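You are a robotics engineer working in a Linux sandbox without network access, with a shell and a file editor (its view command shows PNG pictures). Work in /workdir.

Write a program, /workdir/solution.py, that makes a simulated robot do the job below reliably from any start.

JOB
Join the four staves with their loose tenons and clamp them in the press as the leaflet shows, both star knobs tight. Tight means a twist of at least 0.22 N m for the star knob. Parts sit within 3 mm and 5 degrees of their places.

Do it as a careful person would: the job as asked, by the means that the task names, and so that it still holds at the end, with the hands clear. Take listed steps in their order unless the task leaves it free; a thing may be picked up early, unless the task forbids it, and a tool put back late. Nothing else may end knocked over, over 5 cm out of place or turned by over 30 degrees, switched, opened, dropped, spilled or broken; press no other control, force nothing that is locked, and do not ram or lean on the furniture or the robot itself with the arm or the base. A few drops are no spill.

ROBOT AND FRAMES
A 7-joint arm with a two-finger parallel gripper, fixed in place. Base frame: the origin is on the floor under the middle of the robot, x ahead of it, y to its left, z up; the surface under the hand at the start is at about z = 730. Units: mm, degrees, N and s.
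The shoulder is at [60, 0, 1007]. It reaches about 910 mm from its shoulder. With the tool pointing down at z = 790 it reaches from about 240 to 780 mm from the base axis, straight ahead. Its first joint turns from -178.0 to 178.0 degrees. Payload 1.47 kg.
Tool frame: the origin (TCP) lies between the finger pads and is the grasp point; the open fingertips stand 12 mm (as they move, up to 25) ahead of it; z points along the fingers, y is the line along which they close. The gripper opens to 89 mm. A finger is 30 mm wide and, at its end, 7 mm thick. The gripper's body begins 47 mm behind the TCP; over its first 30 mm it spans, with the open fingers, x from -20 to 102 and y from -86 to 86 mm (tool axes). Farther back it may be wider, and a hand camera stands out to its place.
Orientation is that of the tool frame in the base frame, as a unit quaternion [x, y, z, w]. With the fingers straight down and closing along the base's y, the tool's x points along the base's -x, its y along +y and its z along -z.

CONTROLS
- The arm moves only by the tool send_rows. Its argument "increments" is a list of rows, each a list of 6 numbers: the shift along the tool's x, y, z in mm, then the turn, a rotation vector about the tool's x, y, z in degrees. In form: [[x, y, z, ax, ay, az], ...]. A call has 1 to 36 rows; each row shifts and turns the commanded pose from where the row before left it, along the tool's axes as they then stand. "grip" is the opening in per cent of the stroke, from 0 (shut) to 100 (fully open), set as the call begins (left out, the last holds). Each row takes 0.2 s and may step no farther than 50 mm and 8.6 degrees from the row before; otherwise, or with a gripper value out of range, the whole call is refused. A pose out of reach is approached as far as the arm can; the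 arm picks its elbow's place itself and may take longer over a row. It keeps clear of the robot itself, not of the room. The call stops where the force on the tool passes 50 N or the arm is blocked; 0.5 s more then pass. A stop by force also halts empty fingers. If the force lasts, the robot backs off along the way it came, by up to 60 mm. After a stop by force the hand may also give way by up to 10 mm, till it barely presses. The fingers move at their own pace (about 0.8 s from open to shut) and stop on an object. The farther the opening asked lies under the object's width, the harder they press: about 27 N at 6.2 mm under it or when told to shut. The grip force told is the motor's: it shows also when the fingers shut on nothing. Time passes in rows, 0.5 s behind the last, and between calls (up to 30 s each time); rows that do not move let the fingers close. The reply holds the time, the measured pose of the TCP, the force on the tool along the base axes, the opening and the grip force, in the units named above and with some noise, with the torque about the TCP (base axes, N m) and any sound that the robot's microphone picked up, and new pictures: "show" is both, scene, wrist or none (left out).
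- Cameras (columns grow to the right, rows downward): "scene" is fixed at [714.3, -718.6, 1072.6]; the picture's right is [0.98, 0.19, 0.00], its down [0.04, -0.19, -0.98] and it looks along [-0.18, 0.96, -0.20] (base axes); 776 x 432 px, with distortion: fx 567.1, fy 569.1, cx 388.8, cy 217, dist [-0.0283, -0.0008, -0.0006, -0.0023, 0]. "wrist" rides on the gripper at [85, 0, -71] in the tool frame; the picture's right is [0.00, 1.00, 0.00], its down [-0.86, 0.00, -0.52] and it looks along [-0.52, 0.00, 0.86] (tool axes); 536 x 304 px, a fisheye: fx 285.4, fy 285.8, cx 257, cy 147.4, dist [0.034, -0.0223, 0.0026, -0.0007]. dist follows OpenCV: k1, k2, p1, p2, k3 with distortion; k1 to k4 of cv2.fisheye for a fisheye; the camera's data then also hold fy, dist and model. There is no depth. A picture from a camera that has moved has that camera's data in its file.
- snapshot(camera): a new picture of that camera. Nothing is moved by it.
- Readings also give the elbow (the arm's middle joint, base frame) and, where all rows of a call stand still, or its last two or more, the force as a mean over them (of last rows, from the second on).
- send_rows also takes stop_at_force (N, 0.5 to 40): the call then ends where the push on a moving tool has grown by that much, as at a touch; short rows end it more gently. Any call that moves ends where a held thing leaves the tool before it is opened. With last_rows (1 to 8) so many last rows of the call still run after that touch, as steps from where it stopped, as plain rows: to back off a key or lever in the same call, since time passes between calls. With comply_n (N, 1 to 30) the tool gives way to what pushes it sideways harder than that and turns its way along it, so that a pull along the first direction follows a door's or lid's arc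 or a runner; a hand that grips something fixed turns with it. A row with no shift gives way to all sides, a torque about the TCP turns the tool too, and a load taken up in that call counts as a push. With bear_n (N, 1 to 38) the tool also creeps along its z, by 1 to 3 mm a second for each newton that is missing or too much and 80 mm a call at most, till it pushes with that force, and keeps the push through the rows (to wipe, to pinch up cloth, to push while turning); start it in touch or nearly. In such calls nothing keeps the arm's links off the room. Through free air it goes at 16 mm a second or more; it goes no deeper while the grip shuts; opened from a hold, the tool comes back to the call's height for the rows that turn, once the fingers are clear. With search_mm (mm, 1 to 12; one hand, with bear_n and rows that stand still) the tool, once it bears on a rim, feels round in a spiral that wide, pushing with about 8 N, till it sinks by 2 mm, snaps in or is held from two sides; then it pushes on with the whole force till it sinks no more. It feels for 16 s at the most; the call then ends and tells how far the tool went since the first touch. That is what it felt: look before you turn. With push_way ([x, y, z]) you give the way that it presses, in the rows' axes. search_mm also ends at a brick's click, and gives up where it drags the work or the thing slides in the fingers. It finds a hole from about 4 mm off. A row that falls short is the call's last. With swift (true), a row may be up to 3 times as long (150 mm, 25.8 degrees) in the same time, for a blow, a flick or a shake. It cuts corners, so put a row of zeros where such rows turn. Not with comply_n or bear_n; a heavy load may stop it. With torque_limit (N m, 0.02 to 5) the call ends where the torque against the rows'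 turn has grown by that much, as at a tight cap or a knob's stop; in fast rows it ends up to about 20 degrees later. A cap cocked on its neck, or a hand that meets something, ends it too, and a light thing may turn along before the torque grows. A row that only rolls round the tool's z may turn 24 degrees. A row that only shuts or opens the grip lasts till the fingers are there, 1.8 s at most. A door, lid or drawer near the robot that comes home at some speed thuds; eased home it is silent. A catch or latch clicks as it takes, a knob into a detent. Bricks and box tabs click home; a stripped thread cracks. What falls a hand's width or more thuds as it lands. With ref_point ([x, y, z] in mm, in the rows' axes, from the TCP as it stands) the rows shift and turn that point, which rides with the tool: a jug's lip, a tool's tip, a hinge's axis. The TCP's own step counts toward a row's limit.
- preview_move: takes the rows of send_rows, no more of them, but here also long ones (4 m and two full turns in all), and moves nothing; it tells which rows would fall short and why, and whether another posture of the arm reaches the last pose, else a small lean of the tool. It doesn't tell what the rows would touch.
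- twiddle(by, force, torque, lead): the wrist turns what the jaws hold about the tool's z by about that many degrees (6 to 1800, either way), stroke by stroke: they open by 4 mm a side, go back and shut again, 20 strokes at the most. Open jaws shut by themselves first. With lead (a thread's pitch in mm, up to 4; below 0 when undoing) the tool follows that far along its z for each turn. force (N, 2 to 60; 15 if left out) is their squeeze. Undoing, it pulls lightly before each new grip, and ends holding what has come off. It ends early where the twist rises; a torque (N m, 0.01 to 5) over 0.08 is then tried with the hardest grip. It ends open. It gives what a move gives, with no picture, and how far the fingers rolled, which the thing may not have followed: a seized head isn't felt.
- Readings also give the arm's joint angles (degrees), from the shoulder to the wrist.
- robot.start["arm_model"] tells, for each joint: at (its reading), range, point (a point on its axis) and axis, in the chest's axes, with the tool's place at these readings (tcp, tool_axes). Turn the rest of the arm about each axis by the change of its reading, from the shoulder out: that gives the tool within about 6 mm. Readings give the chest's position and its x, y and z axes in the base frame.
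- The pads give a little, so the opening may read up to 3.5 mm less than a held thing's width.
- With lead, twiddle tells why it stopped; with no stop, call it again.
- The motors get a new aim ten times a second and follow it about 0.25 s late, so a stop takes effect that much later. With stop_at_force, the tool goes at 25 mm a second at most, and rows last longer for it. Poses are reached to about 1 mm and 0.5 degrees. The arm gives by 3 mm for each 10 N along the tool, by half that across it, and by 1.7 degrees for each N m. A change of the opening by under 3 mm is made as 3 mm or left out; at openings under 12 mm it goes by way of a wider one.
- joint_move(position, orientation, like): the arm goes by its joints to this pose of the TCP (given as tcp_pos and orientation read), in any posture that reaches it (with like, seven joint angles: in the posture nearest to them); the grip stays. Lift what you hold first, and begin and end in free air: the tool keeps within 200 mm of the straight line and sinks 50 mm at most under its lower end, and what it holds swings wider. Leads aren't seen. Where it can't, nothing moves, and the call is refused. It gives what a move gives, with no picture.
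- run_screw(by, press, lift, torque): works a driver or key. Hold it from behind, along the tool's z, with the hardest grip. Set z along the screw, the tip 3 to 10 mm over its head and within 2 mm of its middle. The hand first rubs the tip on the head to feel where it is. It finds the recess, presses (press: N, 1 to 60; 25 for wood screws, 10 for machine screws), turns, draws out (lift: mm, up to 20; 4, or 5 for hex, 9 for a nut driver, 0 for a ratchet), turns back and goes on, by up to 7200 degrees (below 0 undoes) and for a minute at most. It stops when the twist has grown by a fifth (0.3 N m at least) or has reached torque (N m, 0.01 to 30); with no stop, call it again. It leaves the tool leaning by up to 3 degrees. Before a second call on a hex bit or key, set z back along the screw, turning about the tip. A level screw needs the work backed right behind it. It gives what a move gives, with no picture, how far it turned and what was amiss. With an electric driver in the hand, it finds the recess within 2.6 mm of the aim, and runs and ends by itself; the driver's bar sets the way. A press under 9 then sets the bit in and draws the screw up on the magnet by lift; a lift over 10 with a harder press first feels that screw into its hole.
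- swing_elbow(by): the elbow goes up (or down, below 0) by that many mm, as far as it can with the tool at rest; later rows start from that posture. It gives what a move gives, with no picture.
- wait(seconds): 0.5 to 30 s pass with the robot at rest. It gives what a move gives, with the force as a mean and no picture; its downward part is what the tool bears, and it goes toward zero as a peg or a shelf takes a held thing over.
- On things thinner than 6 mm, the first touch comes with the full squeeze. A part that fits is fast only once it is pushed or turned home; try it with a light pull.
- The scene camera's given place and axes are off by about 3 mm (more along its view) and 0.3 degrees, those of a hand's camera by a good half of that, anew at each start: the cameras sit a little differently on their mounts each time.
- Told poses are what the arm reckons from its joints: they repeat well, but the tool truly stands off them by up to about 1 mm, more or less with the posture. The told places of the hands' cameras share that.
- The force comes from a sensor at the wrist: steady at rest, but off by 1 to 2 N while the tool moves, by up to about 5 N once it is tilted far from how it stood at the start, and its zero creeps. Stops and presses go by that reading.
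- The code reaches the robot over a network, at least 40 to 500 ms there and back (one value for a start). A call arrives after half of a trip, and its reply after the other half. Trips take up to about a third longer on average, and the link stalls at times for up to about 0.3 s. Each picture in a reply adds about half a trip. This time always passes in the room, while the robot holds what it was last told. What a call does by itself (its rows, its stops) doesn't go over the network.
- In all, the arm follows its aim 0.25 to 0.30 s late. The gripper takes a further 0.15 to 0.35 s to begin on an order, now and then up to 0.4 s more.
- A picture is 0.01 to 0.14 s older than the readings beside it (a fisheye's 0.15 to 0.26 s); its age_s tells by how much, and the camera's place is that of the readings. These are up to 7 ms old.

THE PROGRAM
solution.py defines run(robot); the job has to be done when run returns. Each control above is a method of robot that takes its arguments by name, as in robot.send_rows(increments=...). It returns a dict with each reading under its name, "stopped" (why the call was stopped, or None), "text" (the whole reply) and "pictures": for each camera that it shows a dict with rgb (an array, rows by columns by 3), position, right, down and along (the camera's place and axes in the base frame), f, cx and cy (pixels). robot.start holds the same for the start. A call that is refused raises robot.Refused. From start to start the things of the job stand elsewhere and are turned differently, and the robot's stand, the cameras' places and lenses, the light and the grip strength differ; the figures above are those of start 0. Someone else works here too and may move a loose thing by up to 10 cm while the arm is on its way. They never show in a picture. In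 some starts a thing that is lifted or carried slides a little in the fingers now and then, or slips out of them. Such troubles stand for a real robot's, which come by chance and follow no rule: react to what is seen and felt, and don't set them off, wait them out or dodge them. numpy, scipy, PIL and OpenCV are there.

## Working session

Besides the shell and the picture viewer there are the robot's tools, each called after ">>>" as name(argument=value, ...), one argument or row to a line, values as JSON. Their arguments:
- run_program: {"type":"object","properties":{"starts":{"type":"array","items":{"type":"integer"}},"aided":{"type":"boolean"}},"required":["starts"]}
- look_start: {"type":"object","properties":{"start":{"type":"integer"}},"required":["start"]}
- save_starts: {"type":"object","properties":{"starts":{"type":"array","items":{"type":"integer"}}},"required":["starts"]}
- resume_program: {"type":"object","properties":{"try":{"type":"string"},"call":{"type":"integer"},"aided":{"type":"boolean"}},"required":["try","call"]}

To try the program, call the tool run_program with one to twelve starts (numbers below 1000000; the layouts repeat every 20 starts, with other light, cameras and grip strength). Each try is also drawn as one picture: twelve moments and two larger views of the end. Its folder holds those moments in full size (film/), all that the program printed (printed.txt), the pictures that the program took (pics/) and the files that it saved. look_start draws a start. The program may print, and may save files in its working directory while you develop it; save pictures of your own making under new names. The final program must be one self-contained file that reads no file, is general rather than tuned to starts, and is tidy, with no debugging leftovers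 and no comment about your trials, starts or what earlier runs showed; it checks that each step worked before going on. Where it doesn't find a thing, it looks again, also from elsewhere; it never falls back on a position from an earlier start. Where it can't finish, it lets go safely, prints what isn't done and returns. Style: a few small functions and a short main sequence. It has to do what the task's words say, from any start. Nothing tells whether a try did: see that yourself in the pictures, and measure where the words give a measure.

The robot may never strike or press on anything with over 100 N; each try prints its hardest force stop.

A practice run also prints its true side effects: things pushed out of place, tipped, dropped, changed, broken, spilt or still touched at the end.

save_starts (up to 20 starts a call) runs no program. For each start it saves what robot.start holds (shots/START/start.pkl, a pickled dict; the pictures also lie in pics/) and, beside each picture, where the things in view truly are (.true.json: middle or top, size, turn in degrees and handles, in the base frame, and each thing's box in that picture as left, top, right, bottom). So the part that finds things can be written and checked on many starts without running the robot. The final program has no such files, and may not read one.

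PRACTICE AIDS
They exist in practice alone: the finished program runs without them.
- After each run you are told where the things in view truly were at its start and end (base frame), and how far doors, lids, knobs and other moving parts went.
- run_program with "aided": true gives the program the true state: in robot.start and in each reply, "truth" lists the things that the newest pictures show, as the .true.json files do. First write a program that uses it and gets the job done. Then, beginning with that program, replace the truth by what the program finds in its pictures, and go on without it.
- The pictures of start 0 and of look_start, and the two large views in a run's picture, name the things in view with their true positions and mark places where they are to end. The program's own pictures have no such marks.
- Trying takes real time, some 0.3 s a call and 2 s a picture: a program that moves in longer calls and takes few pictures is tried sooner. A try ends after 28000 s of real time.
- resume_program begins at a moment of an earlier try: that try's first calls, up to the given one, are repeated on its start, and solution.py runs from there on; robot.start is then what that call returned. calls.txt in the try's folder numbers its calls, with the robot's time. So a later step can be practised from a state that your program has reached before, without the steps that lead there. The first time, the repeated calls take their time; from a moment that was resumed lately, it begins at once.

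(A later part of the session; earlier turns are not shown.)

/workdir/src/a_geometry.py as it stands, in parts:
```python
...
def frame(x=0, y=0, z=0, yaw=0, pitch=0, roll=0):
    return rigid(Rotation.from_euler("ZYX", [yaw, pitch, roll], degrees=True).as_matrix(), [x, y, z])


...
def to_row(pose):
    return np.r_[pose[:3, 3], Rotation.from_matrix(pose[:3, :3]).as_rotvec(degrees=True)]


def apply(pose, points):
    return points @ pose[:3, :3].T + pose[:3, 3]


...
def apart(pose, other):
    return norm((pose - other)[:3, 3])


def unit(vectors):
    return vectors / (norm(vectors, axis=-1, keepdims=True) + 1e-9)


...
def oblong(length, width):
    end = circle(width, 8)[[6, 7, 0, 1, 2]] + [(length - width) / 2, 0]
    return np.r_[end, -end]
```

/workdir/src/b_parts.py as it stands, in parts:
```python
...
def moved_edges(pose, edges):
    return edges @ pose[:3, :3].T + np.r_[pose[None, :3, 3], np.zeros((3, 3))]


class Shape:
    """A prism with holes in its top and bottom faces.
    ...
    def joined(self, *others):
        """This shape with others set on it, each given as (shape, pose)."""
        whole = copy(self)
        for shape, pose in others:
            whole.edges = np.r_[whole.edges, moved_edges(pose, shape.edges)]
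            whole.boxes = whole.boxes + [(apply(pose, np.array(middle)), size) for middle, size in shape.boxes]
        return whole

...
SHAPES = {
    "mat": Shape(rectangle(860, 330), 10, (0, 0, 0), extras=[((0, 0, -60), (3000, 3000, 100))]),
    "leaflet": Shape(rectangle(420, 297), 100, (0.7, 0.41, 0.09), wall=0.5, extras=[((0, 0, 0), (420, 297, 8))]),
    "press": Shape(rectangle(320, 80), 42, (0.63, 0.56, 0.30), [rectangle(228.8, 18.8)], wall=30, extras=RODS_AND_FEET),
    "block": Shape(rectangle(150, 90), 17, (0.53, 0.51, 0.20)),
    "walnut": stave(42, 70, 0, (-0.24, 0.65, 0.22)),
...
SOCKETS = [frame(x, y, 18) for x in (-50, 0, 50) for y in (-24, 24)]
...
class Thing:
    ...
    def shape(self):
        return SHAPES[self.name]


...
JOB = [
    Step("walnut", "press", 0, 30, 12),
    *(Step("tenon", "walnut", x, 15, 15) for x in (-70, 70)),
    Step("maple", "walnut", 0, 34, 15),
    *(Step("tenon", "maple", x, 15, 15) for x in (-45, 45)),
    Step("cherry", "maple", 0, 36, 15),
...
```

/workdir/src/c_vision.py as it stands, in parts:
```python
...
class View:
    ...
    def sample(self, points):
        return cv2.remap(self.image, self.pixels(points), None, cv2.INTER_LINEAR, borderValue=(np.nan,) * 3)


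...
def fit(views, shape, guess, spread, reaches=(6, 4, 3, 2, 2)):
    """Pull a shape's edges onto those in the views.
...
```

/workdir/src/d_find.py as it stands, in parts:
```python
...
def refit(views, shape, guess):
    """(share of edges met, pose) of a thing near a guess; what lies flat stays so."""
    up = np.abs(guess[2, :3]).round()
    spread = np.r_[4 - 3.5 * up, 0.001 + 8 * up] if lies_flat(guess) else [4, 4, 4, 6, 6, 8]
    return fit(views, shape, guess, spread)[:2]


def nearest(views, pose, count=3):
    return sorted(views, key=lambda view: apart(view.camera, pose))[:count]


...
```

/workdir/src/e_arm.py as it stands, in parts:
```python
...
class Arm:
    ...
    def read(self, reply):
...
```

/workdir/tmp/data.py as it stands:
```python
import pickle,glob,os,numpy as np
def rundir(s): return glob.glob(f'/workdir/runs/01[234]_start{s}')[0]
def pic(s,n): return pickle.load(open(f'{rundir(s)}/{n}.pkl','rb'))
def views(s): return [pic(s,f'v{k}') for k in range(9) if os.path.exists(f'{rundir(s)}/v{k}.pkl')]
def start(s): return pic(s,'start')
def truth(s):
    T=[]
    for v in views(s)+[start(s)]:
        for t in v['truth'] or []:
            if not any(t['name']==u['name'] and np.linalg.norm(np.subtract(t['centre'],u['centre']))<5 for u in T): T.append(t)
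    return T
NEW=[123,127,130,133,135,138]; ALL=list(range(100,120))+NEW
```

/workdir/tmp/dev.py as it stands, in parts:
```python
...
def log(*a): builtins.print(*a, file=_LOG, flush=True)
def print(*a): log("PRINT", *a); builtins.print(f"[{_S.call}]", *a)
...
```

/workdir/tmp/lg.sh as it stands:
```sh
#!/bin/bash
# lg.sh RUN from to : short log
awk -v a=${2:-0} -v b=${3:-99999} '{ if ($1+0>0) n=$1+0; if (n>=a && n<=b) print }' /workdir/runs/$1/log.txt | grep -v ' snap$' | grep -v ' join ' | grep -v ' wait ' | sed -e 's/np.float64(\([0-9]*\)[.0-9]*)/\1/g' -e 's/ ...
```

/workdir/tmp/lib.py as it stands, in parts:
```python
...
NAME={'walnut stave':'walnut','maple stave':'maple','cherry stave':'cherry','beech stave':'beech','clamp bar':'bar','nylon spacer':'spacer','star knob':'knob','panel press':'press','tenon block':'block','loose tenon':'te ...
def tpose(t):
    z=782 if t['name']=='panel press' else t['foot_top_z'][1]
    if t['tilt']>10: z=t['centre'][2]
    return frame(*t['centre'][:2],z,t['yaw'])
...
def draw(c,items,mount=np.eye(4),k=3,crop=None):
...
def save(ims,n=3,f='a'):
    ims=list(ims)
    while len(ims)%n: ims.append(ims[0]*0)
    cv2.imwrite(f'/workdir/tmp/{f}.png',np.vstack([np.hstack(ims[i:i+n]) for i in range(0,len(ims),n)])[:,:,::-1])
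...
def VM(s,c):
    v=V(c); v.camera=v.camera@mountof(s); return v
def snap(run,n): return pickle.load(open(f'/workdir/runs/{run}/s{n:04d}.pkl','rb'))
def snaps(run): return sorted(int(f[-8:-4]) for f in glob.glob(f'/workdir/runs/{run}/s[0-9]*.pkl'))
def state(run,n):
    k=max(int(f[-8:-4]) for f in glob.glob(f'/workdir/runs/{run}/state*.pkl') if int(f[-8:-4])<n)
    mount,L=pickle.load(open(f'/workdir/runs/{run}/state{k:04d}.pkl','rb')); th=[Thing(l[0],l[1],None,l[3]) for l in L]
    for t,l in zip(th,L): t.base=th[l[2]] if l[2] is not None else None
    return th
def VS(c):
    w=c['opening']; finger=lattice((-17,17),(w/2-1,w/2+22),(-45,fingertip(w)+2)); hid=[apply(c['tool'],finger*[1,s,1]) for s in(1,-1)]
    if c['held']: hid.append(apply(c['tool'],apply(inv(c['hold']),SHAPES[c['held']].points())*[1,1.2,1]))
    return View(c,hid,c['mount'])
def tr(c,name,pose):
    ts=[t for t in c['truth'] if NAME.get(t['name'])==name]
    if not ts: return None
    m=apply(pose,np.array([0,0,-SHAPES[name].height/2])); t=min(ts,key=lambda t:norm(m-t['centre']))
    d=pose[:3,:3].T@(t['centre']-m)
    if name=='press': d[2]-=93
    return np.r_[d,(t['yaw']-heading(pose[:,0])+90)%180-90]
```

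```bash
cd /workdir; tmp/lg.sh 015_start17 335 900 | grep -v 'grip: 0.0\|grip: 62\|grip: 63\|grip: 61' | cut -c1-190 | awk 'NR<=125'
```

```text
 336 send4 t532 [437.0 350.8 1009.7] e[0. -0.1 0.2] F[0.0 0.2 -1.4] M[-0.04 0.02 0.02] op31.9 J7 -92.6 
 337 send18 {stop_at_force: 8} t534 [437.3 350.7 995.0] e[0.3 -0.2 49.5] F[-0.6 -0.1 -0.2] M[-0.1 0.03 0.12] op31.9 J7 -92.6 STOP7 the force on the tool change
 338 send3 {bear_n: 12 search_mm: 4} t537 [435.3 350.0 981.1] e[-2. -0.7 -13.9] F[-0.2 0.6 -1.4] M[0.0 0.08 -0.03] op31.9 J7 -90.0 STOP3 it sank and bears again or 
PRINT the bar did not go in; trying again
 339 send6 t539 [435.8 349.6 1065.6] e[0.5 -0.4 4. ] F[0.0 0.5 -1.6] M[-0.07 0.01 0.02] op31.9 J7 -90.8 
 340 send2 t540 [435.1 350.6 1061.2] e[-0.2 0.6 -0.4] F[0.0 0.0 -2.0] M[-0.01 0.02 0.02] op31.9 J7 -90.1 
 343 snap bar T[323.0 338.0 1038.0] y-45.0 t3 d[-1. 0.5 1.7]
refit: press met 0.61 [436.5 351. 782.2] y-44.7 t0.0 moved [-0. -0.3 -0. 0. ] T[435.0 350.0 854.0] y-45.0 t0 d[-0.4 -1.8 92.8]
> lower bar tool goal [436.8 350.7 949.5] @call 343
 345 send4 t547 [436.7 350.8 1010.0] e[-0.1 0.1 0.5] F[0.3 0.3 -1.6] M[-0.06 0.06 0.01] op31.9 J7 -92.3 
 346 send18 {stop_at_force: 8} t550 [437.1 350.6 981.5] e[0.3 -0.1 36. ] F[0.2 0.3 -0.3] M[-0.26 -0.18 0.02] op31.9 J7 -91.9 STOP10 the force on the tool change
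 347 send3 {bear_n: 12 search_mm: 4} t556 [437.1 348.9 948.0] e[0. -1.7 -33.5] F[0.8 -0.6 0.3] M[-0.06 0.02 0.0] op31.9 J7 -97.0 STOP3 it sank and bears again or 
 348 send1 {grip: 51} t558 [437.1 348.9 948.0] e[0. 0. 4.] F[0.1 0.0 0.2] M[-0.01 0.03 0.01] op46.5 J7 -97.0 
 349 send4 t559 [437.1 348.8 1042.0] e[0. -0.1 4. ] F[0.2 -0.2 -0.2] M[0.03 0.04 0.02] op46.5 J7 -95.6 
 350 send2 t560 [437.1 348.8 1037.3] e[0. -0.1 -0.7] F[0.2 0.0 0.2] M[0.0 0.05 0.03] op46.5 J7 -95.7 
refit: bar met 0.50 [435.3 351.4 942.1] y-45.0 t0.0 moved [-1.2 -0.5 -0. -0.3] T[434.0 351.0 931.0] y-45.0 t0 d[-0.6 -1.2 -0.1]
 353 send6 t563 [437.1 348.7 1097.5] e[-0.1 -0.1 0. ] F[0.2 -0.2 0.0] M[0.03 0.06 0.02] op46.5 J7 -94.8 
==== Step(part=spacer on=press x=-138 z=170 lead=25) @call 353
> locate spacer @call 353
refit: spacer met 0.80 [601.6 250.5 749.9] y-41.9 t0.0 moved [-0.1 -0.5 0.1 1.6] T[601.0 250.0 745.0] y65.0 t0 d[-0.1 -0.8 0.1]
find: spacer [601.6 250.6 749.9] y-45.4 t0.0 T[601.0 250.0 745.0] y65.0 t0 d[-0. -0.9 0.1] (0.3s)
easiest_grasp: cost 5.0 twist 0 lean 20 at [2.7 0. 20.9] open 46 (0.9s)
 361 send6 {grip: 51} t574 [604.1 249.0 861.0] e[0.6 0.3 0.2] F[-0.2 -0.5 0.1] M[0.06 -0.02 -0.01] op46.5 J7 -123.9 
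refit: spacer met 0.67 [602.2 250.1 749.9] y-45.2 t0.0 moved [0.8 0. 0. 0.2] T[601.0 250.0 745.0] y65.0 t0 d[-0.8 -0.9 0.1]
 364 send2 t577 [603.6 248.6 810.4] e[-0.5 0.4 -0.4] F[0.0 -0.3 0.4] M[0.02 -0.01 0.01] op46.5 J7 -125.5 
 365 send9 {stop_at_force: 8} t579 [604.1 248.7 771.2] e[0. 0.5 0.4] F[-0.2 -0.3 0.0] M[0.05 0.0 0.0] op46.5 J7 -127.6 
 367 send4 t582 [604.0 248.6 791.6] e[-0.1 -0.1 0.3] F[-0.2 -0.4 0.2] M[0.04 -0.02 -0.01] op22.9 J7 -126.8 
 368 send9 t585 [603.9 247.8 1056.6] e[-0.1 -0.8 0.2] F[-0.3 -0.2 -0.2] M[0.03 -0.01 -0.01] op22.9 J7 -115.0 
 371 snap spacer T[328.0 333.0 1034.0] y63.0 t20 d[-1.2 0.3 0.5]
refit: press met 0.63 [435.2 349.9 782.2] y-44.9 t0.0 moved [-0.2 -1.7 -0. -0.2] T[435.0 350.0 854.0] y-45.0 t0 d[-0.2 -0.1 92.8]
> lower spacer tool goal [339.2 445.8 973.5] @call 371
 373 send4 t591 [339.1 446.1 1033.6] e[-0.1 0.3 0.1] F[-0.2 -0.1 0.0] M[0.01 -0.01 0.01] op22.9 J7 -91.5 
 374 send18 {stop_at_force: 8} t594 [339.4 446.1 996.9] e[0.2 0.3 27.4] F[-0.1 -0.8 -0.1] M[-0.02 0.01 0.0] op22.9 J7 -93.3 STOP13 the force on the tool change
 375 send3 {bear_n: 12 search_mm: 4} t598 [339.5 445.5 973.2] e[0.1 -0.6 -23.7] F[0.1 -0.7 1.4] M[0.05 0.03 0.0] op22.9 J7 -95.1 STOP3 it sank and bears again or 
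 376 send1 {grip: 42} t599 [339.4 445.6 973.1] e[-0.1 0.1 3.9] F[0.0 -0.1 0.4] M[0.0 0.01 0.01] op38.1 J7 -95.1 
 377 send4 t600 [339.2 445.8 1067.3] e[-0.2 0.2 4.2] F[-0.3 -0.4 0.4] M[0.04 -0.03 -0.02] op38.1 J7 -90.1 
 378 send2 t601 [339.2 445.8 1062.5] e[-0.2 0.2 -0.6] F[-0.2 -0.5 0.1] M[0.07 0.0 -0.01] op38.1 J7 -90.3 
refit: spacer met 0.60 [337.6 448. 952.2] y-45.2 t0.0 moved [-0.3 0.5 0. -0.3] T[337.0 448.0 947.0] y64.0 t0 d[-0.4 -0.5 -0.2]
==== Step(part=spacer on=press x=138 z=170 lead=25) @call 380
> locate spacer @call 380
refit: spacer met 0.80 [644.9 -15.7 749.9] y-44.8 t0.0 moved [-0.1 -0.4 0. 0.3] T[644.0 -16.0 745.0] y-42.0 t0 d[-0.4 -0.8 0.1]
find: spacer [644.8 -15.7 749.9] y-44.5 t0.0 T[644.0 -16.0 745.0] y-42.0 t0 d[-0.4 -0.7 0.1] (0.3s)
easiest_grasp: cost 0.0 twist 0 lean 0 at [-0. 0. 17.2] open 46 (0.1s)
 388 send6 {grip: 51} t614 [645.3 -15.7 857.8] e[0.5 0. 0.7] F[0.5 0.1 -0.2] M[-0.02 0.1 0.01] op45.9 J7 -136.6 
refit: spacer met 0.64 [644.6 -16.2 749.9] y-44.9 t0.0 moved [0.2 -0.5 0. -0.4] T[644.0 -16.0 745.0] y-42.0 t0 d[-0.6 -0.2 0.1]
 391 send2 t616 [645.1 -16.3 807.6] e[0.5 -0.1 0.4] F[0.7 0.0 -0.1] M[0.01 0.11 0.01] op45.9 J7 -135.9 
 392 send9 {stop_at_force: 8} t618 [644.9 -16.1 767.6] e[0.3 0.1 0.4] F[0.4 0.1 0.3] M[-0.02 0.1 0.02] op45.9 J7 -136.6 
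 394 send4 t622 [645.3 -16.0 788.0] e[0.4 0.1 0.4] F[0.5 0.2 -0.5] M[-0.03 0.1 0.01] op23.2 J7 -136.6 
 395 send9 t624 [645.1 -16.1 1053.6] e[-0.2 -0.1 0.9] F[0.6 0.2 -0.2] M[-0.03 0.11 0.01] op23.2 J7 -136.2 
 398 snap spacer T[322.0 336.0 1031.0] y-42.0 t0 d[-0.4 0.1 1.3]
refit: press met 0.58 [435.3 349.8 782.1] y-45.0 t0.0 moved [0.2 -0. -0. -0.1] T[435.0 350.0 854.0] y-45.0 t0 d[-0.4 -0.1 92.9]
> lower spacer tool goal [533. 252. 969.8] @call 398
 400 send4 t632 [533.3 251.7 1029.7] e[0.3 -0.3 -0.1] F[0.6 0.4 -0.3] M[-0.05 0.11 0.02] op23.2 J7 -107.0 
 401 send17 {stop_at_force: 8} t636 [533.5 252.4 969.5] e[0.5 0.4 3.7] F[-0.8 -0.6 3.6] M[-0.03 0.17 0.02] op23.2 J7 -106.9 
 402 send1 {grip: 42} t638 [533.5 252.4 969.6] e[0.5 0.4 3.8] F[0.3 -0.1 -0.3] M[0.01 0.06 0.02] op38.1 J7 -106.9 
 403 send4 t639 [533.4 252.4 1060.0] e[-0.1 0. 0.4] F[0.5 0.0 -0.3] M[0.0 0.09 0.01] op38.1 J7 -106.8 
refit: spacer met 0.63 [534.1 253. 952.2] y-44.6 t0.0 moved [0.2 1.4 0.1 0.5] T[533.0 253.0 947.0] y-43.0 t0 d[-0.7 -0.8 -0.2]
==== Step(part=knob on=press x=-138 z=201 lead=7) @call 405
> locate knob @call 405
refit: knob met 0.70 [486.8 93.7 762.7] y-25.1 t0.0 moved [-0.2 -0.2 -0.1 -0.2] T[486.0 93.0 752.0] y35.0 t0 d[-0.5 -1. 0.8]
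find: knob [486.8 93.7 762.7] y-25.1 t0.0 T[486.0 93.0 752.0] y35.0 t0 d[-0.4 -1. 0.8] (1.4s)
easiest_grasp: cost 0.0 twist 0 lean 0 at [-0. 0. 9.1] open 59 (0.1s)
 413 send6 {grip: 66} t651 [487.1 93.3 861.4] e[0.3 -0.4 -0.4] F[0.5 0.1 -0.3] M[-0.01 0.09 0.01] op59.2 J7 -142.7 
refit: knob met 0.64 [487.6 93.6 762.6] y-24.8 t0.0 moved [0.8 0.2 -0.1 0.3] T[486.0 93.0 752.0] y35.0 t0 d[-1.2 -1.2 0.9]
 416 send3 t653 [487.6 93.5 811.8] e[-0. -0.1 0.1] F[0.5 0.0 -0.1] M[0.0 0.1 0.02] op59.2 J7 -142.5 
 417 send10 {stop_at_force: 8} t656 [487.8 93.8 772.5] e[0.2 0.2 0.8] F[0.4 0.2 -0.2] M[-0.02 0.07 0.02] op59.2 J7 -142.2 
 419 send4 t659 [487.9 94.2 793.0] e[0.3 0.4 0.6] F[0.7 0.2 -0.7] M[-0.03 0.13 0.01] op37.2 J7 -142.3 
 420 send9 t662 [488.0 93.9 1058.0] e[0.1 -0.3 0.2] F[0.7 0.3 -0.5] M[-0.04 0.13 0.01] op37.2 J7 -142.9 
 423 snap knob T[322.0 337.0 1038.0] y15.0 t0 d[-1.7 0.5 1.5]
refit: press met 0.60 [435.4 350.1 782.1] y-44.9 t0.0 moved [-0.2 0.3 -0. 0.1] T[435.0 350.0 854.0] y-45.0 t0 d[-0.2 -0.3 92.9]
> lower knob tool goal [337.6 447.6 992.9] @call 423
 425 send4 t668 [337.7 447.9 1053.0] e[0.1 0.3 0.1] F[0.4 0.4 -0.3] M[-0.05 0.08 0.02] op37.2 J7 -76.2 
 426 send18 {stop_at_force: 8} t672 [338.0 446.7 991.4] e[0.4 -0.9 2.5] F[0.7 -0.2 0.4] M[0.01 0.11 0.02] op37.2 J7 -76.0 STOP18 the force on the tool change
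 427 send1 {grip: 57} t673 [338.0 446.7 991.5] e[0. 0. 0.1] F[0.6 -0.2 -0.3] M[0.03 0.11 0.01] op51.1 J7 -76.0 
 428 send4 t675 [337.7 446.6 1081.7] e[-0.3 -0.1 0.2] F[0.6 -0.1 -0.3] M[0.01 0.11 0.01] op51.1 J7 -76.0 
refit: knob met 0.54 [338.6 447.7 983.1] y-45.2 t0.0 moved [0.5 0.8 -0.1 -0.3] T[337.0 448.0 971.0] y15.0 t0 d[-1.3 -1. -0.6]
==== Step(part=knob on=press x=138 z=201 lead=7) @call 430
> locate knob @call 430
refit: knob met 0.62 [703.5 41.6 762.9] y-39.5 t0.0 moved [-0.3 -0.6 -0. -0.9] T[703.0 41.0 752.0] y140.0 t0 d[-0. -0.7 0.6]
find: knob [703.5 41.5 762.8] y-39.7 t0.0 T[703.0 41.0 752.0] y140.0 t0 d[-0. -0.7 0.7] (0.4s)
easiest_grasp: cost 0.0 twist 300 lean 0 at [-0. 0. 9.1] open 59 (0.4s)
 438 send6 {grip: 66} t688 [703.7 41.0 861.9] e[0.2 -0.5 0. ] F[0.5 0.1 -0.2] M[-0.02 0.09 0.01] op59.2 J7 -76.3 
refit: knob met 0.66 [703.4 40.9 762.7] y-40.2 t0.0 moved [0.3 -0.6 -0.1 -0.4] T[703.0 41.0 752.0] y140.0 t0 d[-0.4 -0.1 0.8]
 441 send3 t690 [703.3 40.9 810.8] e[-0.1 0. -1. ] F[0.6 0.0 -0.1] M[0.0 0.1 0.0] op59.2 J7 -75.7 
 442 send10 {stop_at_force: 8} t693 [703.4 40.8 771.7] e[0. -0.1 -0.1] F[0.5 0.0 -0.1] M[-0.01 0.08 0.02] op59.2 J7 -75.6 
 444 send4 t696 [703.3 40.9 791.9] e[-0.2 0.2 -0.1] F[0.4 -0.2 -0.3] M[0.04 0.08 0.01] op37.2 J7 -75.6 
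 445 send9 t698 [704.1 41.2 1057.7] e[0.8 0.3 0.4] F[0.6 -0.2 -0.3] M[0.04 0.11 0.01] op37.2 J7 -75.6 
 448 snap knob T[322.0 336.0 1037.0] y-165.0 t1 d[-0.2 0.3 0.5]
refit: press met 0.60 [435.5 350. 782.1] y-44.9 t0.0 moved [0.2 0. -0. -0. ] T[435.0 350.0 854.0] y-45.0 t0 d[-0.4 -0.4 92.9]
> lower knob tool goal [533.3 252.4 992.4] @call 448
 450 send4 t705 [533.5 252.1 1052.6] e[0.2 -0.3 0.2] F[0.5 -0.2 -0.3] M[0.01 0.1 0.02] op37.2 J7 -107.0 
 451 send17 {stop_at_force: 8} t709 [532.3 252.4 990.8] e[-1. 0. 2.4] F[-0.2 -0.2 0.8] M[-0.03 0.1 0.03] op37.2 J7 -106.8 STOP17 the force on the tool change
 452 send1 {grip: 57} t710 [532.3 252.5 990.9] e[0. 0.1 0.1] F[0.6 0.1 -0.1] M[-0.01 0.11 0.01] op51.1 J7 -106.9 
 453 send4 t712 [532.2 252.3 1080.8] e[-0.1 -0.2 -0.1] F[0.3 -0.2 -0.2] M[0.03 0.07 0.0] op51.1 J7 -106.8 
refit: knob met 0.58 [533.5 252.5 983.1] y-44.7 t0.0 moved [0.1 0.2 -0.1 0.2] T[533.0 253.0 971.0] y-165.0 t0 d[-0.7 -0. -0.6]
> tighten @call 455
refit: press met 0.62 [435.6 349.8 782.1] y-45.0 t0.0 moved [0.1 -0.1 -0. -0. ] T[435.0 350.0 854.0] y-45.0 t0 d[-0.6 -0.3 92.9]
 460 send2 {grip: 66} t720 [338.3 447.5 1082.5] e[0.3 0.2 0.3] F[0.3 -0.3 -0.1] M[0.04 0.07 0.01] op59.2 J7 -136.0 
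refit: knob met 0.57 [338.4 447.7 983. ] y-45.5 t0.0 moved [0.1 0.5 -0.1 -0.5] T[337.0 448.0 971.0] y15.0 t0 d[-1.2 -0.7 -0.5]
 463 send3 t723 [338.6 447.7 1031.2] e[0.2 0. -0.9] F[0.8 0.2 0.0] M[-0.04 0.14 0.01] op59.2 J7 -135.5 
 464 send10 {stop_at_force: 8} t725 [338.9 448.0 991.6] e[0.5 0.3 -0.5] F[0.6 0.0 -0.2] M[0.0 0.1 0.01] op59.2 J7 -135.4 
 466 send17 {torque_limit: 0.35} t731 [337.7 449.1 991.0] e[-0.7 1.4 -1.1] F[-0.6 2.1 2.3] M[0.0 0.11 0.02] op37.5 J7 161.1 
 468 send17 t737 [338.1 447.9 991.0] e[-0.3 0.2 -1.1] F[0.5 -0.2 0.3] M[0.03 0.09 0.0] op55.5 J7 -135.6 
 470 send17 {torque_limit: 0.35} t743 [337.7 448.5 990.3] e[-0.7 0.8 -1.8] F[-0.9 0.5 3.4] M[-0.02 0.14 0.04] op37.2 J7 160.9 
 472 send17 t748 [338.5 447.8 989.5] e[0.1 0.1 -2.6] F[0.3 -0.5 0.4] M[0.07 0.07 0.0] op55.2 J7 -135.7 
 474 send17 {torque_limit: 0.35} t753 [337.6 448.7 988.5] e[-0.8 1. -3.6] F[-0.4 1.2 3.2] M[-0.05 0.18 0.03] op37.5 J7 161.2 
 476 send17 t758 [338.2 448.2 987.8] e[-0.2 0.5 -4.3] F[0.7 0.0 0.2] M[0.0 0.12 0.0] op55.2 J7 -135.8 
 478 send17 {torque_limit: 0.35} t764 [337.6 448.4 987.1] e[-0.8 0.7 -5. ] F[-0.4 0.8 3.6] M[-0.09 0.15 0.03] op37.5 J7 161.1 
 480 send17 t770 [338.5 447.7 986.3] e[0.1 0. -5.8] F[1.0 0.0 0.2] M[0.0 0.16 0.0] op55.5 J7 -135.9 
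 482 send17 {torque_limit: 0.35} t775 [337.8 448.9 985.4] e[-0.6 1.2 -6.7] F[-0.3 1.1 3.7] M[-0.09 0.15 0.03] op37.2 J7 161.1 
 484 send17 t781 [338.7 447.5 984.6] e[0.3 -0.2 -7.5] F[0.4 -0.1 0.2] M[0.0 0.07 0.01] op56.1 J7 -135.6 
 486 send17 {torque_limit: 0.35} t786 [337.6 448.7 983.7] e[-0.8 1. -8.4] F[-0.1 1.0 3.9] M[-0.07 0.39 0.02] op37.2 J7 160.7 
 488 send17 t792 [338.4 447.6 983.4] e[0. -0.1 -8.7] F[0.6 -0.1 0.0] M[-0.01 0.11 0.0] op56.1 J7 -135.7 
 490 send17 {torque_limit: 0.35} t797 [337.9 448.8 982.5] e[-0.5 1.1 -9.6] F[-0.9 0.6 3.5] M[-0.04 0.14 0.04] op37.5 J7 160.7 
 492 send17 t802 [338.0 447.5 981.9] e[-0.4 -0.2 -10.2] F[0.5 0.2 -0.1] M[-0.03 0.1 0.0] op55.5 J7 -136.0 
 494 send17 {torque_limit: 0.35} t808 [337.1 448.0 981.1] e[-1.3 0.3 -11. ] F[-0.8 -0.6 1.3] M[0.02 0.14 -0.06] op37.2 J7 60.4 STOP12 the torque grew by the amoun
 496 send6 t811 [336.9 447.9 1049.9] e[-0.2 -0.1 -0.2] F[0.5 0.3 -0.1] M[-0.04 0.09 -0.01] op56.1 J7 60.6 
> tighten @call 496
refit: press met 0.63 [435.5 350. 782.1] y-45.0 t0.0 moved [-0.3 0.1 -0. -0. ] T[435.0 350.0 854.0] y-45.0 t0 d[-0.3 -0.4 92.9]
 501 send2 {grip: 66} t821 [533.0 252.2 1082.1] e[-0. -0.2 -0.1] F[0.8 0.0 0.0] M[-0.01 0.13 0.0] op59.2 J7 -166.4 
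refit: knob met 0.59 [533.8 252.7 983. ] y-44.4 t0.0 moved [0.4 0.7 -0.1 0.6] T[533.0 253.0 971.0] y-165.0 t0 d[-0.8 -0.3 -0.5]
 504 send3 t823 [533.9 252.5 1032.0] e[0.1 -0.2 -0.1] F[0.9 0.1 0.3] M[-0.02 0.14 0.01] op59.2 J7 -166.9 
 505 send10 {stop_at_force: 8} t826 [533.8 252.2 992.4] e[-0. -0.5 0.3] F[0.8 -0.1 0.5] M[0.01 0.13 0.0] op59.2 J7 -166.8 
 507 send17 {torque_limit: 0.35} t832 [532.8 253.7 991.6] e[-1. 1. -0.5] F[-1.8 0.0 3.8] M[0.02 0.13 0.03] op37.5 J7 129.1 
 509 send17 t838 [533.9 252.3 991.0] e[0.1 -0.4 -1.1] F[0.6 -0.2 0.0] M[0.03 0.11 0.0] op55.5 J7 -167.1 
```

```bash
cd /workdir; tmp/lg.sh 015_start17 530 900 | cut -c1-170 | tail -22; grep -h "torque grew" runs/015_start17/log.txt | cut -c150-520 | head -3; grep -h "left the tool" runs/015_start*/log.txt | cut -c1-400; tmp/lg.sh 015_start12 140 152 | cut -c1-200; grep -n "search_mm" runs/015_start1/log.txt | tail -2 | cut -c150-700
```

```text
 530 send1 {grip: 0.0} t896 [533.8 253.0 983.5] e[-0. 0.3 -8.6] F[0.7 0.2 0.2] M[-0.03 0.11 -0.01] op38.1 J7 -166.7 
 531 send17 {torque_limit: 0.35} t900 [533.1 253.9 982.3] e[-0.7 1.2 -9.8] F[-0.6 0.2 3.8] M[0.01 0.21 0.07] op38.1 J7 129.0 
 532 send1 {grip: 62} t901 [534.1 252.9 980.6] e[0.3 0.2 -11.5] F[0.8 -0.3 0.3] M[0.04 0.13 0.0] op55.5 J7 128.8 
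 533 send17 t905 [534.0 252.4 981.9] e[0.2 -0.3 -10.2] F[0.9 -0.1 0.1] M[0.01 0.14 0.0] op55.5 J7 -166.5 
 534 send1 {grip: 0.0} t907 [534.0 253.1 982.1] e[0.2 0.4 -10. ] F[1.0 0.1 0.1] M[0.02 0.17 0.0] op37.2 J7 -166.5 
 535 send17 {torque_limit: 0.35} t911 [532.8 252.8 981.7] e[-1. 0.1 -10.4] F[3.0 2.0 -0.1] M[-0.13 -0.07 -0.19] op37.5 J7 -29.8 STOP9 the torque grew by the amoun
 536 send1 {grip: 62} t912 [532.8 252.8 981.7] e[0. 0. 0.] F[0.5 -0.2 -0.2] M[0.03 0.08 0.01] op56.1 J7 -30.3 
 537 send6 t914 [533.0 252.0 1050.0] e[0.2 -0.8 -0. ] F[0.5 -0.3 0.0] M[0.03 0.08 0.0] op56.1 J7 -30.3 
> tighten @call 537
refit: press met 0.63 [435.9 350.2 782.1] y-44.9 t0.0 moved [0.2 0.4 0. 0.1] T[436.0 350.0 854.0] y-45.0 t0 d[0.2 -0.1 92.9]
 542 send2 {grip: 66} t921 [338.6 448.3 1074.2] e[0. 0.3 0.1] F[0.9 -0.2 0.3] M[0.03 0.14 -0.01] op59.2 J7 -117.8 
refit: knob met 0.57 [339.1 447.8 975. ] y178.6 t0.3 moved [-0.5 0.1 -0. 1.8] T[338.0 448.0 963.0] y-122.0 t0 d[1.1 -0.2 -0.5]
 545 send3 t923 [339.7 447.4 1024.2] e[0.6 -0.5 0.2] F[0.8 -0.2 0.0] M[0.03 0.14 0.0] op59.2 J7 -119.5 
 546 send9 {stop_at_force: 8} t926 [339.7 447.5 983.8] e[0.6 -0.4 -0.2] F[0.9 -0.1 0.0] M[0.01 0.15 0.01] op59.2 J7 -119.3 
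 547 send1 {grip: 0.0} t928 [339.6 447.7 984.1] e[0.5 -0.2 0.1] F[1.9 2.2 0.3] M[0.18 0.34 -0.05] op37.5 J7 -119.3 
 548 send14 {torque_limit: 0.35} t929 [339.7 447.6 984.1] e[0.6 -0.3 0.1] F[0.8 1.0 1.0] M[-0.42 0.17 -0.31] op37.2 J7 -116.7 STOP3 the torque grew by the amoun
 549 send1 {grip: 62} t930 [339.7 447.6 984.0] e[0. 0. -0.1] F[0.9 -0.2 0.6] M[0.03 0.14 0.0] op55.2 J7 -117.3 
 550 send6 t932 [340.0 447.6 1050.2] e[0.3 0. 0.2] F[1.0 -0.2 0.2] M[0.03 0.16 0.0] op55.2 J7 -117.2 
END
opped in row 12: the torque grew by the amount asked; the commanded pose is now the measured one stopped in row 12: the torque grew by the amount asked; the commanded pose is now the measured one
stopped in row 9: the torque grew by the amount asked; the commanded pose is now the measured one stopped in row 9: the torque grew by the amount asked; the commanded pose is now the measured one
ed in row 3: the torque grew by the amount asked; the commanded pose is now the measured one stopped in row 3: the torque grew by the amount asked; the commanded pose is now the measured one
  345 send6  t608 [457.0, 36.5, 1051.8] e[  0.    0.4 -10.9] F[-0.4, 0.3, 0.2] M[-0.02, -0.05, 0.0] op0.0 J3 0.2 J7 -84.1 stopped in row 4: the held thing left the tool; the commanded pose is now the measured one stopped in row 4: the held thing left the tool; the commanded pose is now the measured one
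  147 send9  t292 [329.1, 179.7, 1025.1] e[ -0.7   1.1 -37.7] F[0.3, 0.1, -0.6] M[-0.01, 0.04, -0.01] op0.0 J3 0.3 J7 -82.6 stopped in row 7: the held thing left the tool; the commanded pose is now the measured one heard: thud stopped in row 7: the held thing left the tool; the commanded pose is now the measured one
 140 send6 {grip: 44} t280 [329.1 179.6 864.0] e[-0.7 0.9 -0. ] F[-0.1 0.0 -0.9] M[0.01 -0.01 -0.01] op40.0 J7 -82.6 
refit: maple met 0.53 [330.2 176.6 771.2] y-64.0 t0.2 moved [2.1 -0.6 0.1 0. ] T[328.0 178.0 757.0] y-64.0 t0 d[-2.2 -1.4 2.7]
 143 send2 t283 [330.2 177.1 813.8] e[0. 0.5 -0.3] F[-0.1 0.3 -0.8] M[-0.04 -0.02 -0.01] op40.0 J7 -83.1 
 144 send10 {stop_at_force: 8} t286 [330.0 177.4 774.5] e[-0.2 0.8 0.4] F[-0.3 0.4 -0.5] M[-0.06 -0.04 -0.01] op40.0 J7 -83.2 
 145 send1 {grip: 0.0} t288 [329.9 177.3 774.6] e[-0.3 0.7 0.5] F[-0.7 0.4 -0.2] M[0.08 0.0 0.02] op18.0 J7 -83.2 
 146 send4 t290 [329.8 178.6 795.4] e[-0.1 1.3 0.8] F[0.2 0.3 -1.3] M[-0.04 0.02 -0.01] op18.0 J7 -83.0 
 147 send9 t292 [329.1 179.7 1025.1] e[-0.7 1.1 -37.7] F[0.3 0.1 -0.6] M[-0.01 0.04 -0.01] op0.0 J7 -82.6 STOP7 the held thing left the tool
PRINT the maple slipped out of the fingers; trying again
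 148 send1 {grip: 44} t294 [329.2 179.7 1025.3] e[0.1 0. 0.2] F[-0.2 0.1 -0.8] M[-0.01 -0.03 -0.01] op40.0 J7 -82.6 
 149 send6 t296 [328.9 179.5 1085.2] e[-0.3 -0.2 -0.1] F[0.1 0.2 -0.7] M[-0.01 0.02 -0.01] op40.0 J7 -82.5 
> locate maple @call 149
.8 stopped in row 3: it sank and bears again, or is held from two sides; the commanded pose is now the measured one mean force: [-0.37, 0.46, 7.91] the tool went since the first touch: [-1.3, 1.7, -7.8] stopped in row 3: it sank and bears again, or is held from two sides; the commanded pose is now the measured one
 -83.7 stopped in row 3: it sank and bears again, or is held from two sides; the commanded pose is now the measured one mean force: [-0.82, -0.06, 6.15] the tool went since the first touch: [2.0, -3.6, -14.7] stopped in row 3: it sank and bears again, or is held from two sides; the commanded pose is now the measured one
```

```bash
cd /workdir/tmp; cat > t7.py <<'E'
from lib import *
import re
def comp(things,base): return base.shape.joined(*((r.shape,inv(base.pose)@r.pose) for r in things if r.base is base))
def seen(views,shape,pose): return fit(views,shape,pose,[0.3]*6,(2,2))[0]
for run in ('015_start17','015_start12','015_start1','015_start5'):
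    L=open(f'/workdir/runs/{run}/log.txt').read().split('\n'); out=[]; out2=[]
    for i,l in enumerate(L):
        if l.startswith('refit: tenon') and 'snap' in L[i-1]:
            n=int(L[i-1].split()[0]); c=snap(run,n); th=state(run,n); v=[VS(c)]
            base=next(t for t in th if t.name==('block' if c['tool'][2,3]<890 and c['opening']>24 else 'press'))
            met,p=refit(v,comp(th,base),base.pose); riders=[inv(base.pose)@r.pose for r in th if r.base is base]
            if base.name=='block':
                k=min(SOCKETS,key=lambda k:norm((p@k-c['tool'])[:2,3])); tp=p@k
                empty=[k for k in SOCKETS if not any(apart(k,r)<3 for r in riders)]
                out.append(f"{met:.2f} {tr(c,'tenon',tp)[[0,1,3]].round(1)} s{seen(v,SHAPES['tenon'],tp):.2f} e{max([seen(v,SHAPES['tenon'],p@k) for k in empty]+[0]):.2f}")
            else:
                top=max((r for r in th if r.base is base and r.name!='tenon'),key=lambda r:r.pose[2,3]); sp=p@inv(base.pose)@top.pose
                ks=[frame(h.mean(0)[0],0,15) for h in top.shape.holes]; k=min(ks,key=lambda k:norm((sp@k-c['tool'])[:2,3])); tp=sp@k
                m2,p2=refit(v,SHAPES['tenon'],tp)
                if len(out2)<8: out2.append(f"{met:.2f} {tr(c,'tenon',tp)[[0,1,3]].round(1)} s{seen(v,SHAPES['tenon'],tp):.2f} r{m2:.2f}/{apart(p2,tp):.1f}")
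    print(run,'block',' | '.join(out[:7])); print('   press',' | '.join(out2))
E
OMP_NUM_THREADS=1 python t7.py 2>&1 | sed 's/  */ /g; s/\[ /[/g; s/ 0\./ ./g'
```

```text
015_start17 block .52 [-0.4 -0. -0.1] s0.15 e0.00 | .61 [-0.5 -0.6 .3] s0.16 e0.16 | .59 [0.3 -0.6 -0.2] s0.12 e0.30 | .63 [-0.2 -0.7 -0. ] s0.13 e0.39 | .59 [-0.3 -0.4 -0.2] s0.13 e0.22 | .72 [-0.3 -0.9 -0.3] s0.16 e0.29
 press .70 [-0.1 -0.5 .1] s0.21 r0.59/1.4 | .57 [-0.7 -0.4 . ] s0.33 r0.50/1.1 | .60 [-0.2 .5 -0.4] s0.14 r0.34/1.3 | .56 [-0.7 .8 .5] s0.17 r0.32/1.3 | .62 [-1.3 -0.3 -0.2] s0.25 r0.33/0.7 | .48 [0.1 -0.4 -0.1] s0.26 r0.34/1.6
015_start12 block .60 [-0.6 -1.8 -0.1] s0.30 e0.00 | .66 [-0.8 -1.5 -0.5] s0.20 e0.17
 press .68 [-0.5 -2. -0.2] s0.35 r0.58/0.9 | .62 [0.5 -1.7 -0.1] s0.39 r0.57/0.9
015_start1 block .54 [-0.2 1. -0.2] s0.20 e0.00 | .64 [-0.8 .7 -0.7] s0.13 e0.14 | .60 [-1.5 .5 .2] s0.16 e0.42 | .62 [-0.6 1.1 -0.3] s0.18 e0.34 | .62 [-1. 1.5 -0.2] s0.23 e0.36 | .72 [-0.7 .7 .4] s0.16 e0.33
 press .57 [-1.1 .2 -0.1] s0.48 r0.59/0.7 | .61 [-0.3 .9 -0.1] s0.48 r0.61/0.7 | .63 [-0.5 .4 -0.2] s0.19 r0.37/1.2 | .63 [-1.3 1.1 -0.2] s0.30 r0.28/1.5 | .61 [-1.2 .8 -0.3] s0.30 r0.52/1.1 | .61 [-0.7 1.5 -0.3] s0.45 r0.46/0.9
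015_start5 block .48 [1. -1.5 -0.4] s0.12 e0.00 | .58 [0.1 -1.7 -0.6] s0.14 e0.17 | .58 [0.1 -1.9 -0.3] s0.13 e0.36 | .65 [-0.6 -2.2 -0. ] s0.17 e0.36
 press .56 [0.9 -1.7 -0.4] s0.29 r0.58/1.1 | .64 [0.1 -1.8 -0.3] s0.45 r0.57/0.8 | .58 [0.1 -1.4 -0.6] s0.13 r0.30/1.1 | .58 [-0.8 -2.2 -0.6] s0.10 r0.20/1.1 | .60 [-1.3 -1.6 -0.5] s0.25 r0.32/1.8 | .80 [-2.6 -0.9 -0.4] s0.00 r0.00/0.0 | .83 [-2.5 -0.8 -0.4] s0.00 r0.00/0.0 | .83 [-2.7 -0.9 -0.3] s0.00 r0.00/0.0
```

```bash
cd /workdir/tmp; cat > t8.py <<'E'
from lib import *
def comp(things,base): return base.shape.joined(*((r.shape,inv(base.pose)@r.pose) for r in things if r.base is base))
ims=[]
for run,n in (('015_start17',88),('015_start17',170),('015_start17',105),('015_start17',185)):
    c=snap(run,n); th=state(run,n); v=[VS(c)]
    base=next(t for t in th if t.name==('block' if c['tool'][2,3]<890 and c['opening']>24 else 'press'))
    met,p=refit(v,comp(th,base),base.pose)
    if base.name=='block': tp=p@min(SOCKETS,key=lambda k:norm((p@k-c['tool'])[:2,3]))
    else:
        top=max((r for r in th if r.base is base and r.name!='tenon'),key=lambda r:r.pose[2,3]); sp=p@inv(base.pose)@top.pose
        tp=sp@min([frame(h.mean(0)[0],0,15) for h in top.shape.holes],key=lambda k:norm((sp@k-c['tool'])[:2,3]))
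    ims.append(draw(c,[(SHAPES['tenon'],tp)],c['mount'],k=6,crop=330))
save(ims,4)
E
python t8.py
```

```text
(no output)
```

View /workdir/tmp/a.png

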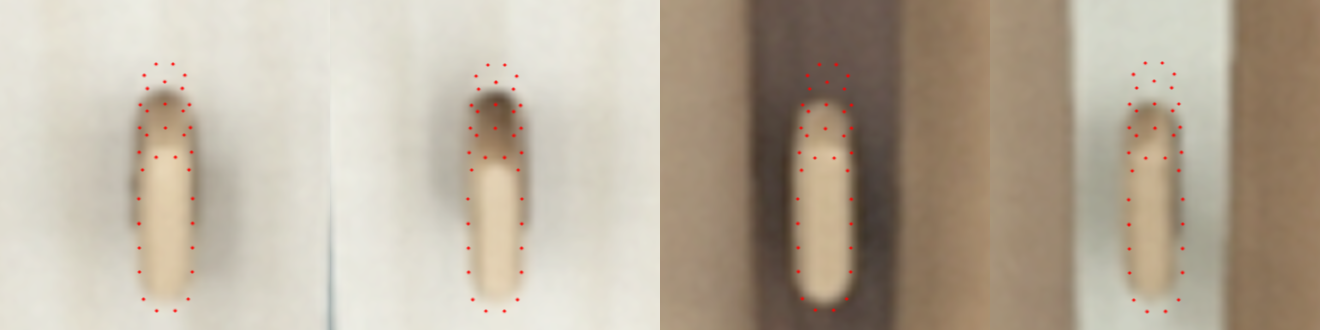

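```bash
cd /workdir/tmp; cat > t7.py <<'E'
from lib import *
import re
def comp(things,base): return base.shape.joined(*((r.shape,inv(base.pose)@r.pose) for r in things if r.base is base))
STUB=Shape(oblong(20,6),14,(0,0,0)); STUB.edges=moved_edges(frame(z=-1),STUB.edges)
def s2(v,tp): m,p=refit(v,STUB,tp); d=to_row(inv(tp)@p); return f"{m:.2f}/{d[0]:.1f},{d[1]:.1f}"
for run in ('015_start17','015_start12','015_start1','015_start5'):
    L=open(f'/workdir/runs/{run}/log.txt').read().split('\n'); out=[]; out2=[]
    for i,l in enumerate(L):
        if l.startswith('refit: tenon') and 'snap' in L[i-1]:
            n=int(L[i-1].split()[0]); c=snap(run,n); th=state(run,n); v=[VS(c)]
            base=next(t for t in th if t.name==('block' if c['tool'][2,3]<890 and c['opening']>24 else 'press'))
            met,p=refit(v,comp(th,base),base.pose); riders=[inv(base.pose)@r.pose for r in th if r.base is base]
            if base.name=='block':
                k=min(SOCKETS,key=lambda k:norm((p@k-c['tool'])[:2,3])); tp=p@k
                empty=[k for k in SOCKETS if not any(apart(k,r)<3 for r in riders)]
                out.append(f"{s2(v,tp)} e{max([s2(v,p@k) for k in empty]+['0'])}")
            else:
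                top=max((r for r in th if r.base is base and r.name!='tenon'),key=lambda r:r.pose[2,3]); sp=p@inv(base.pose)@top.pose
                ks=[frame(h.mean(0)[0],0,15) for h in top.shape.holes]; k=min(ks,key=lambda k:norm((sp@k-c['tool'])[:2,3])); tp=sp@k
                if len(out2)<6: out2.append(s2(v,tp))
        if re.match('refit: (walnut|maple|cherry)',l) and 'snap' in L[i-1] and 'send' in L[i-2]:
            n=int(L[i-1].split()[0]); c=snap(run,n); th=state(run,n); v=[VS(c)]; nm=l.split()[1]
            t=next(t for t in th if t.name==nm); st=next(s for s in JOB if s.part==nm)
            g=next(x for x in th if x.name==st.on).pose@frame(0,0,st.z); m,p=refit(v,t.shape,g if norm((g-c['tool'])[:2,3])<20 else t.pose)
            out.append('N'+max(s2(v,p@frame(h.mean(0)[0],0,15)) for h in t.shape.holes))
    print(run,'block',' | '.join(out[:13])); print('   press',' | '.join(out2))
def darkness(views,shape,pose):
    total=0
    for view,(quarter,holes) in product(views,((0,shape.holes),(2,shape.holes_below))):
        face=inv(view.camera)@pose@shape.face(quarter)
        for hole in holes:
            points=apply(face,np.r_[hole.mean(0),0]+np.outer([0,-18,18],[1,0,0]))
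            inside,*beside=view.sample(points[None])[0].mean(1)
            total+=np.nan_to_num(max(-unit(points[0])@face[:3,2]-0.2,0)*(0.9-inside/np.mean(beside)))*(400/norm(points[0]))**2
    return total
for s in (100,103,107,110,114,118,123,135):
    vs=[VM(s,c) for c in views(s)]; line=''
    for t in truth(s):
        n=NAME.get(t['name'])
        if n in('walnut','maple','cherry','beech'):
            p=refit(nearest(vs,tpose(t)),SHAPES[n],tpose(t))[1]; w=nearest(vs,p,2); line+=f" {n[:3]} {darkness(w,SHAPES[n],p):.2f}/{darkness(w,SHAPES[n],p@SHAPES[n].face(2)):.2f}"
    print(s,line)
E
OMP_NUM_THREADS=1 python t7.py 2>&1 | sed 's/  */ /g; s/\[ /[/g; s/0\././g'
```

```text
015_start17 block .43/.8,.6 e0 | .42/-1.5,.6 e.36/-1.7,1.2 | .32/-.8,.6 e.57/-2.4,.1 | .40/-1.5,.5 e.58/-2.9,-.0 | .36/-.8,-.0 e.69/-3.9,.3 | .48/-1.7,.4 e.62/-2.6,-.1
 press .75/.8,.2 | .65/-.5,.4 | .49/.8,-.1 | .46/-.9,1.0 | .58/-1.0,-.3 | .52/.1,.4
015_start12 block .46/.4,.1 e0 | .43/-2.0,.3 e.39/-1.9,1.4
 press .81/.3,-.1 | .73/-.4,-.3
015_start1 block .41/.4,-.2 e0 | .48/-2.1,-.8 e.39/-2.0,1.2 | .41/.0,-.7 e.65/-3.3,-.0 | .46/-2.0,.2 e.64/-3.3,-.1 | .41/.5,-1.1 e.67/-2.8,-.0 | .50/-1.6,-.3 e.63/-2.8,-.0
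 press .70/.0,-.5 | .73/-.2,-.3 | .56/.6,-.5 | .56/-.3,.0 | .66/-.6,.1 | .67/-.4,.2
015_start5 block .34/1.7,-1.0 e0 | .39/-.9,-.8 e.36/-1.6,1.1 | .40/-1.7,.8 e.58/-2.9,-.0 | .39/-1.3,-.5 e.59/-3.0,-.0
 press .68/.6,.1 | .68/-.3,.1 | .45/.5,-.5 | .36/-.6,-.3 | .40/-.7,-1.3 | .00/-.0,-.0
100 wal .94/.00 map 1.65/-1.57 che .53/-.14 bee .00/-.21
103 wal .84/.00 map .95/-.92 che .45/-.09 bee .00/-.15
107 wal 1.66/.00 map .98/-1.41 che .69/-.10 bee .00/-.18
110 wal 1.33/.00 map .92/-1.16 che 1.34/-.23 bee .00/-.24
114 wal 1.40/.00 map 1.58/-1.53 che 1.16/-.18 bee .00/-.24
118 wal 1.13/.00 map 1.58/-1.39 che .32/-.10 bee .00/-.22
123 wal 1.03/.00 map 1.79/-1.68 che .53/-.09 bee .00/-.29
135 wal 1.06/.00 map 1.84/-1.34 che .48/-.10 bee .00/-.28
```

```bash
cd /workdir/tmp; cat > t7.py <<'E'
from lib import *
def comp(things,base): return base.shape.joined(*((r.shape,inv(base.pose)@r.pose) for r in things if r.base is base))
def col(v,tp):
    pts=apply(inv(v.camera)@tp,np.outer([-5,0,5],[1,0,0])); return np.log(v.sample(pts[None])[0]).mean(1).min()
import collections
for run in ('015_start17','015_start12','015_start1','015_start5'):
    R=collections.defaultdict(list)
    for n in snaps(run):
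        if n<55: continue
        c=snap(run,n); 
        try: th=state(run,n)
        except: continue
        v=VS(c); T=[t for t in c['truth'] if t['name']=='loose tenon']
        for b in [t for t in c['truth'] if NAME.get(t['name']) in('block','walnut','maple','cherry')]:
            nm=NAME[b['name']]; p=tpose(b)
            if b['tilt']>3 or p[2,3]>1000 or c['held'] or norm((p-c['tool'])[:2,3])>130: continue
            if nm=='block': p[2,3]=757; ks=SOCKETS
            else:
                if p[2,3]<800 or any(norm((tpose(o)-p)[:2,3])<9 and o['centre'][2]>b['centre'][2]+20 and 'stave' in o['name'] for o in c['truth']): continue
                ks=[frame(h.mean(0)[0],0,15) for h in SHAPES[nm].holes]
            p=refit([v],SHAPES[nm],p)[1]
            for k in ks:
                tp=p@k; there=any(norm(tp[:2,3]-t['centre'][:2])<5 for t in T); x=col(v,tp)
                if np.isfinite(x) and norm((tp-c['tool'])[:2,3])<(20 if c['tool'][2,3]<1000 else 130): R[nm,there,c['tool'][2,3]<1000].append(x)
                elif np.isfinite(x) and not there: R[nm,there,'o'].append(x)
    print(run,' | '.join(f"{k[0][:3]} {'T' if k[1] else 'empty'} {k[2]} {min(x):.2f}..{max(x):.2f}({len(x)})" for k,x in sorted(R.items(),key=str)))
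E
OMP_NUM_THREADS=1 python t7.py 2>&1 | sed 's/  */ /g; s/\[ /[/g; s/0\.\([0-9]\)/.\1/g'
```

```text
015_start17 blo empty o -1.24...55(21) | blo empty False -.79...29(32) | blo T False .33...60(30) | blo T True .29...40(6) | che empty o -2.15...24(3) | che T False .51...51(1) | che T True .49...49(1) | map empty o -1.83..-1.16(2) | map T True .44...60(2) | wal empty o -2.27..-.44(2) | wal T True .45...59(2)
015_start12 blo empty o .55...62(2) | blo empty False -.89...15(2) | blo T False .31...60(16) | blo T True .31...38(2) | wal empty o -1.98..-.48(2) | wal T False .63...67(5) | wal T True .45...55(2)
015_start1 blo empty o -1.47...59(20) | blo empty False -1.43...18(16) | blo T False .20...61(32) | blo T True .32...39(6) | che empty o .02...14(2) | che T True .43...53(2) | map empty o -1.65..-1.00(2) | map T True .48...53(2) | wal empty o -1.89..-.48(2) | wal T True .44...49(2)
015_start5 blo empty o -1.61...60(14) | blo empty False -1.43...57(42) | blo T False .30...59(42) | blo T True .29...40(4) | map empty o -1.77..-.71(2) | map T False .44...46(3) | map T True .45...47(2) | wal empty o -2.06..-.60(2) | wal T True .45...49(2)
```

```bash
cd /workdir/tmp; sed -i 's/np.outer(\[-5,0,5\],\[1,0,0\]))/np.array([[0,0,-15.],[0,0,0],[0,0,-7]]))/' t7.py; OMP_NUM_THREADS=1 python t7.py 2>&1 | sed 's/  */ /g; s/\[ /[/g; s/0\.\([0-9]\)/.\1/g'
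```

```text
015_start17 blo empty o -1.23..-.61(21) | blo empty False -.85..-.31(33) | blo T False .04...53(30) | blo T True .28...41(6) | che empty o -2.15..-1.93(3) | che T False .48...48(1) | che T True .49...49(1) | map empty o -1.94..-1.83(2) | map T True .44...60(2) | wal empty o -2.28..-2.21(2) | wal T True .44...59(2)
015_start12 blo empty o -.83..-.45(2) | blo empty False -1.23..-.95(2) | blo T False .24...55(16) | blo T True .29...38(2) | wal empty o -1.99..-1.99(2) | wal T False .52...57(5) | wal T True .44...56(2)
015_start1 blo empty o -1.47..-.69(20) | blo empty False -1.44..-.71(17) | blo T False .13...56(32) | blo T True .32...39(6) | che empty o -1.87..-1.73(3) | che T True .44...53(2) | map empty o -1.71..-1.48(2) | map T True .47...52(2) | wal empty o -1.90..-1.89(2) | wal T True .41...46(2)
015_start5 blo empty o -1.61..-.74(14) | blo empty False -1.43..-.51(42) | blo T False .12...48(43) | blo T True .28...41(4) | map empty o -1.78..-1.50(2) | map T False -.04...46(3) | map T True .43...47(2) | wal empty o -2.11..-2.04(2) | wal T True .45...48(2)
```

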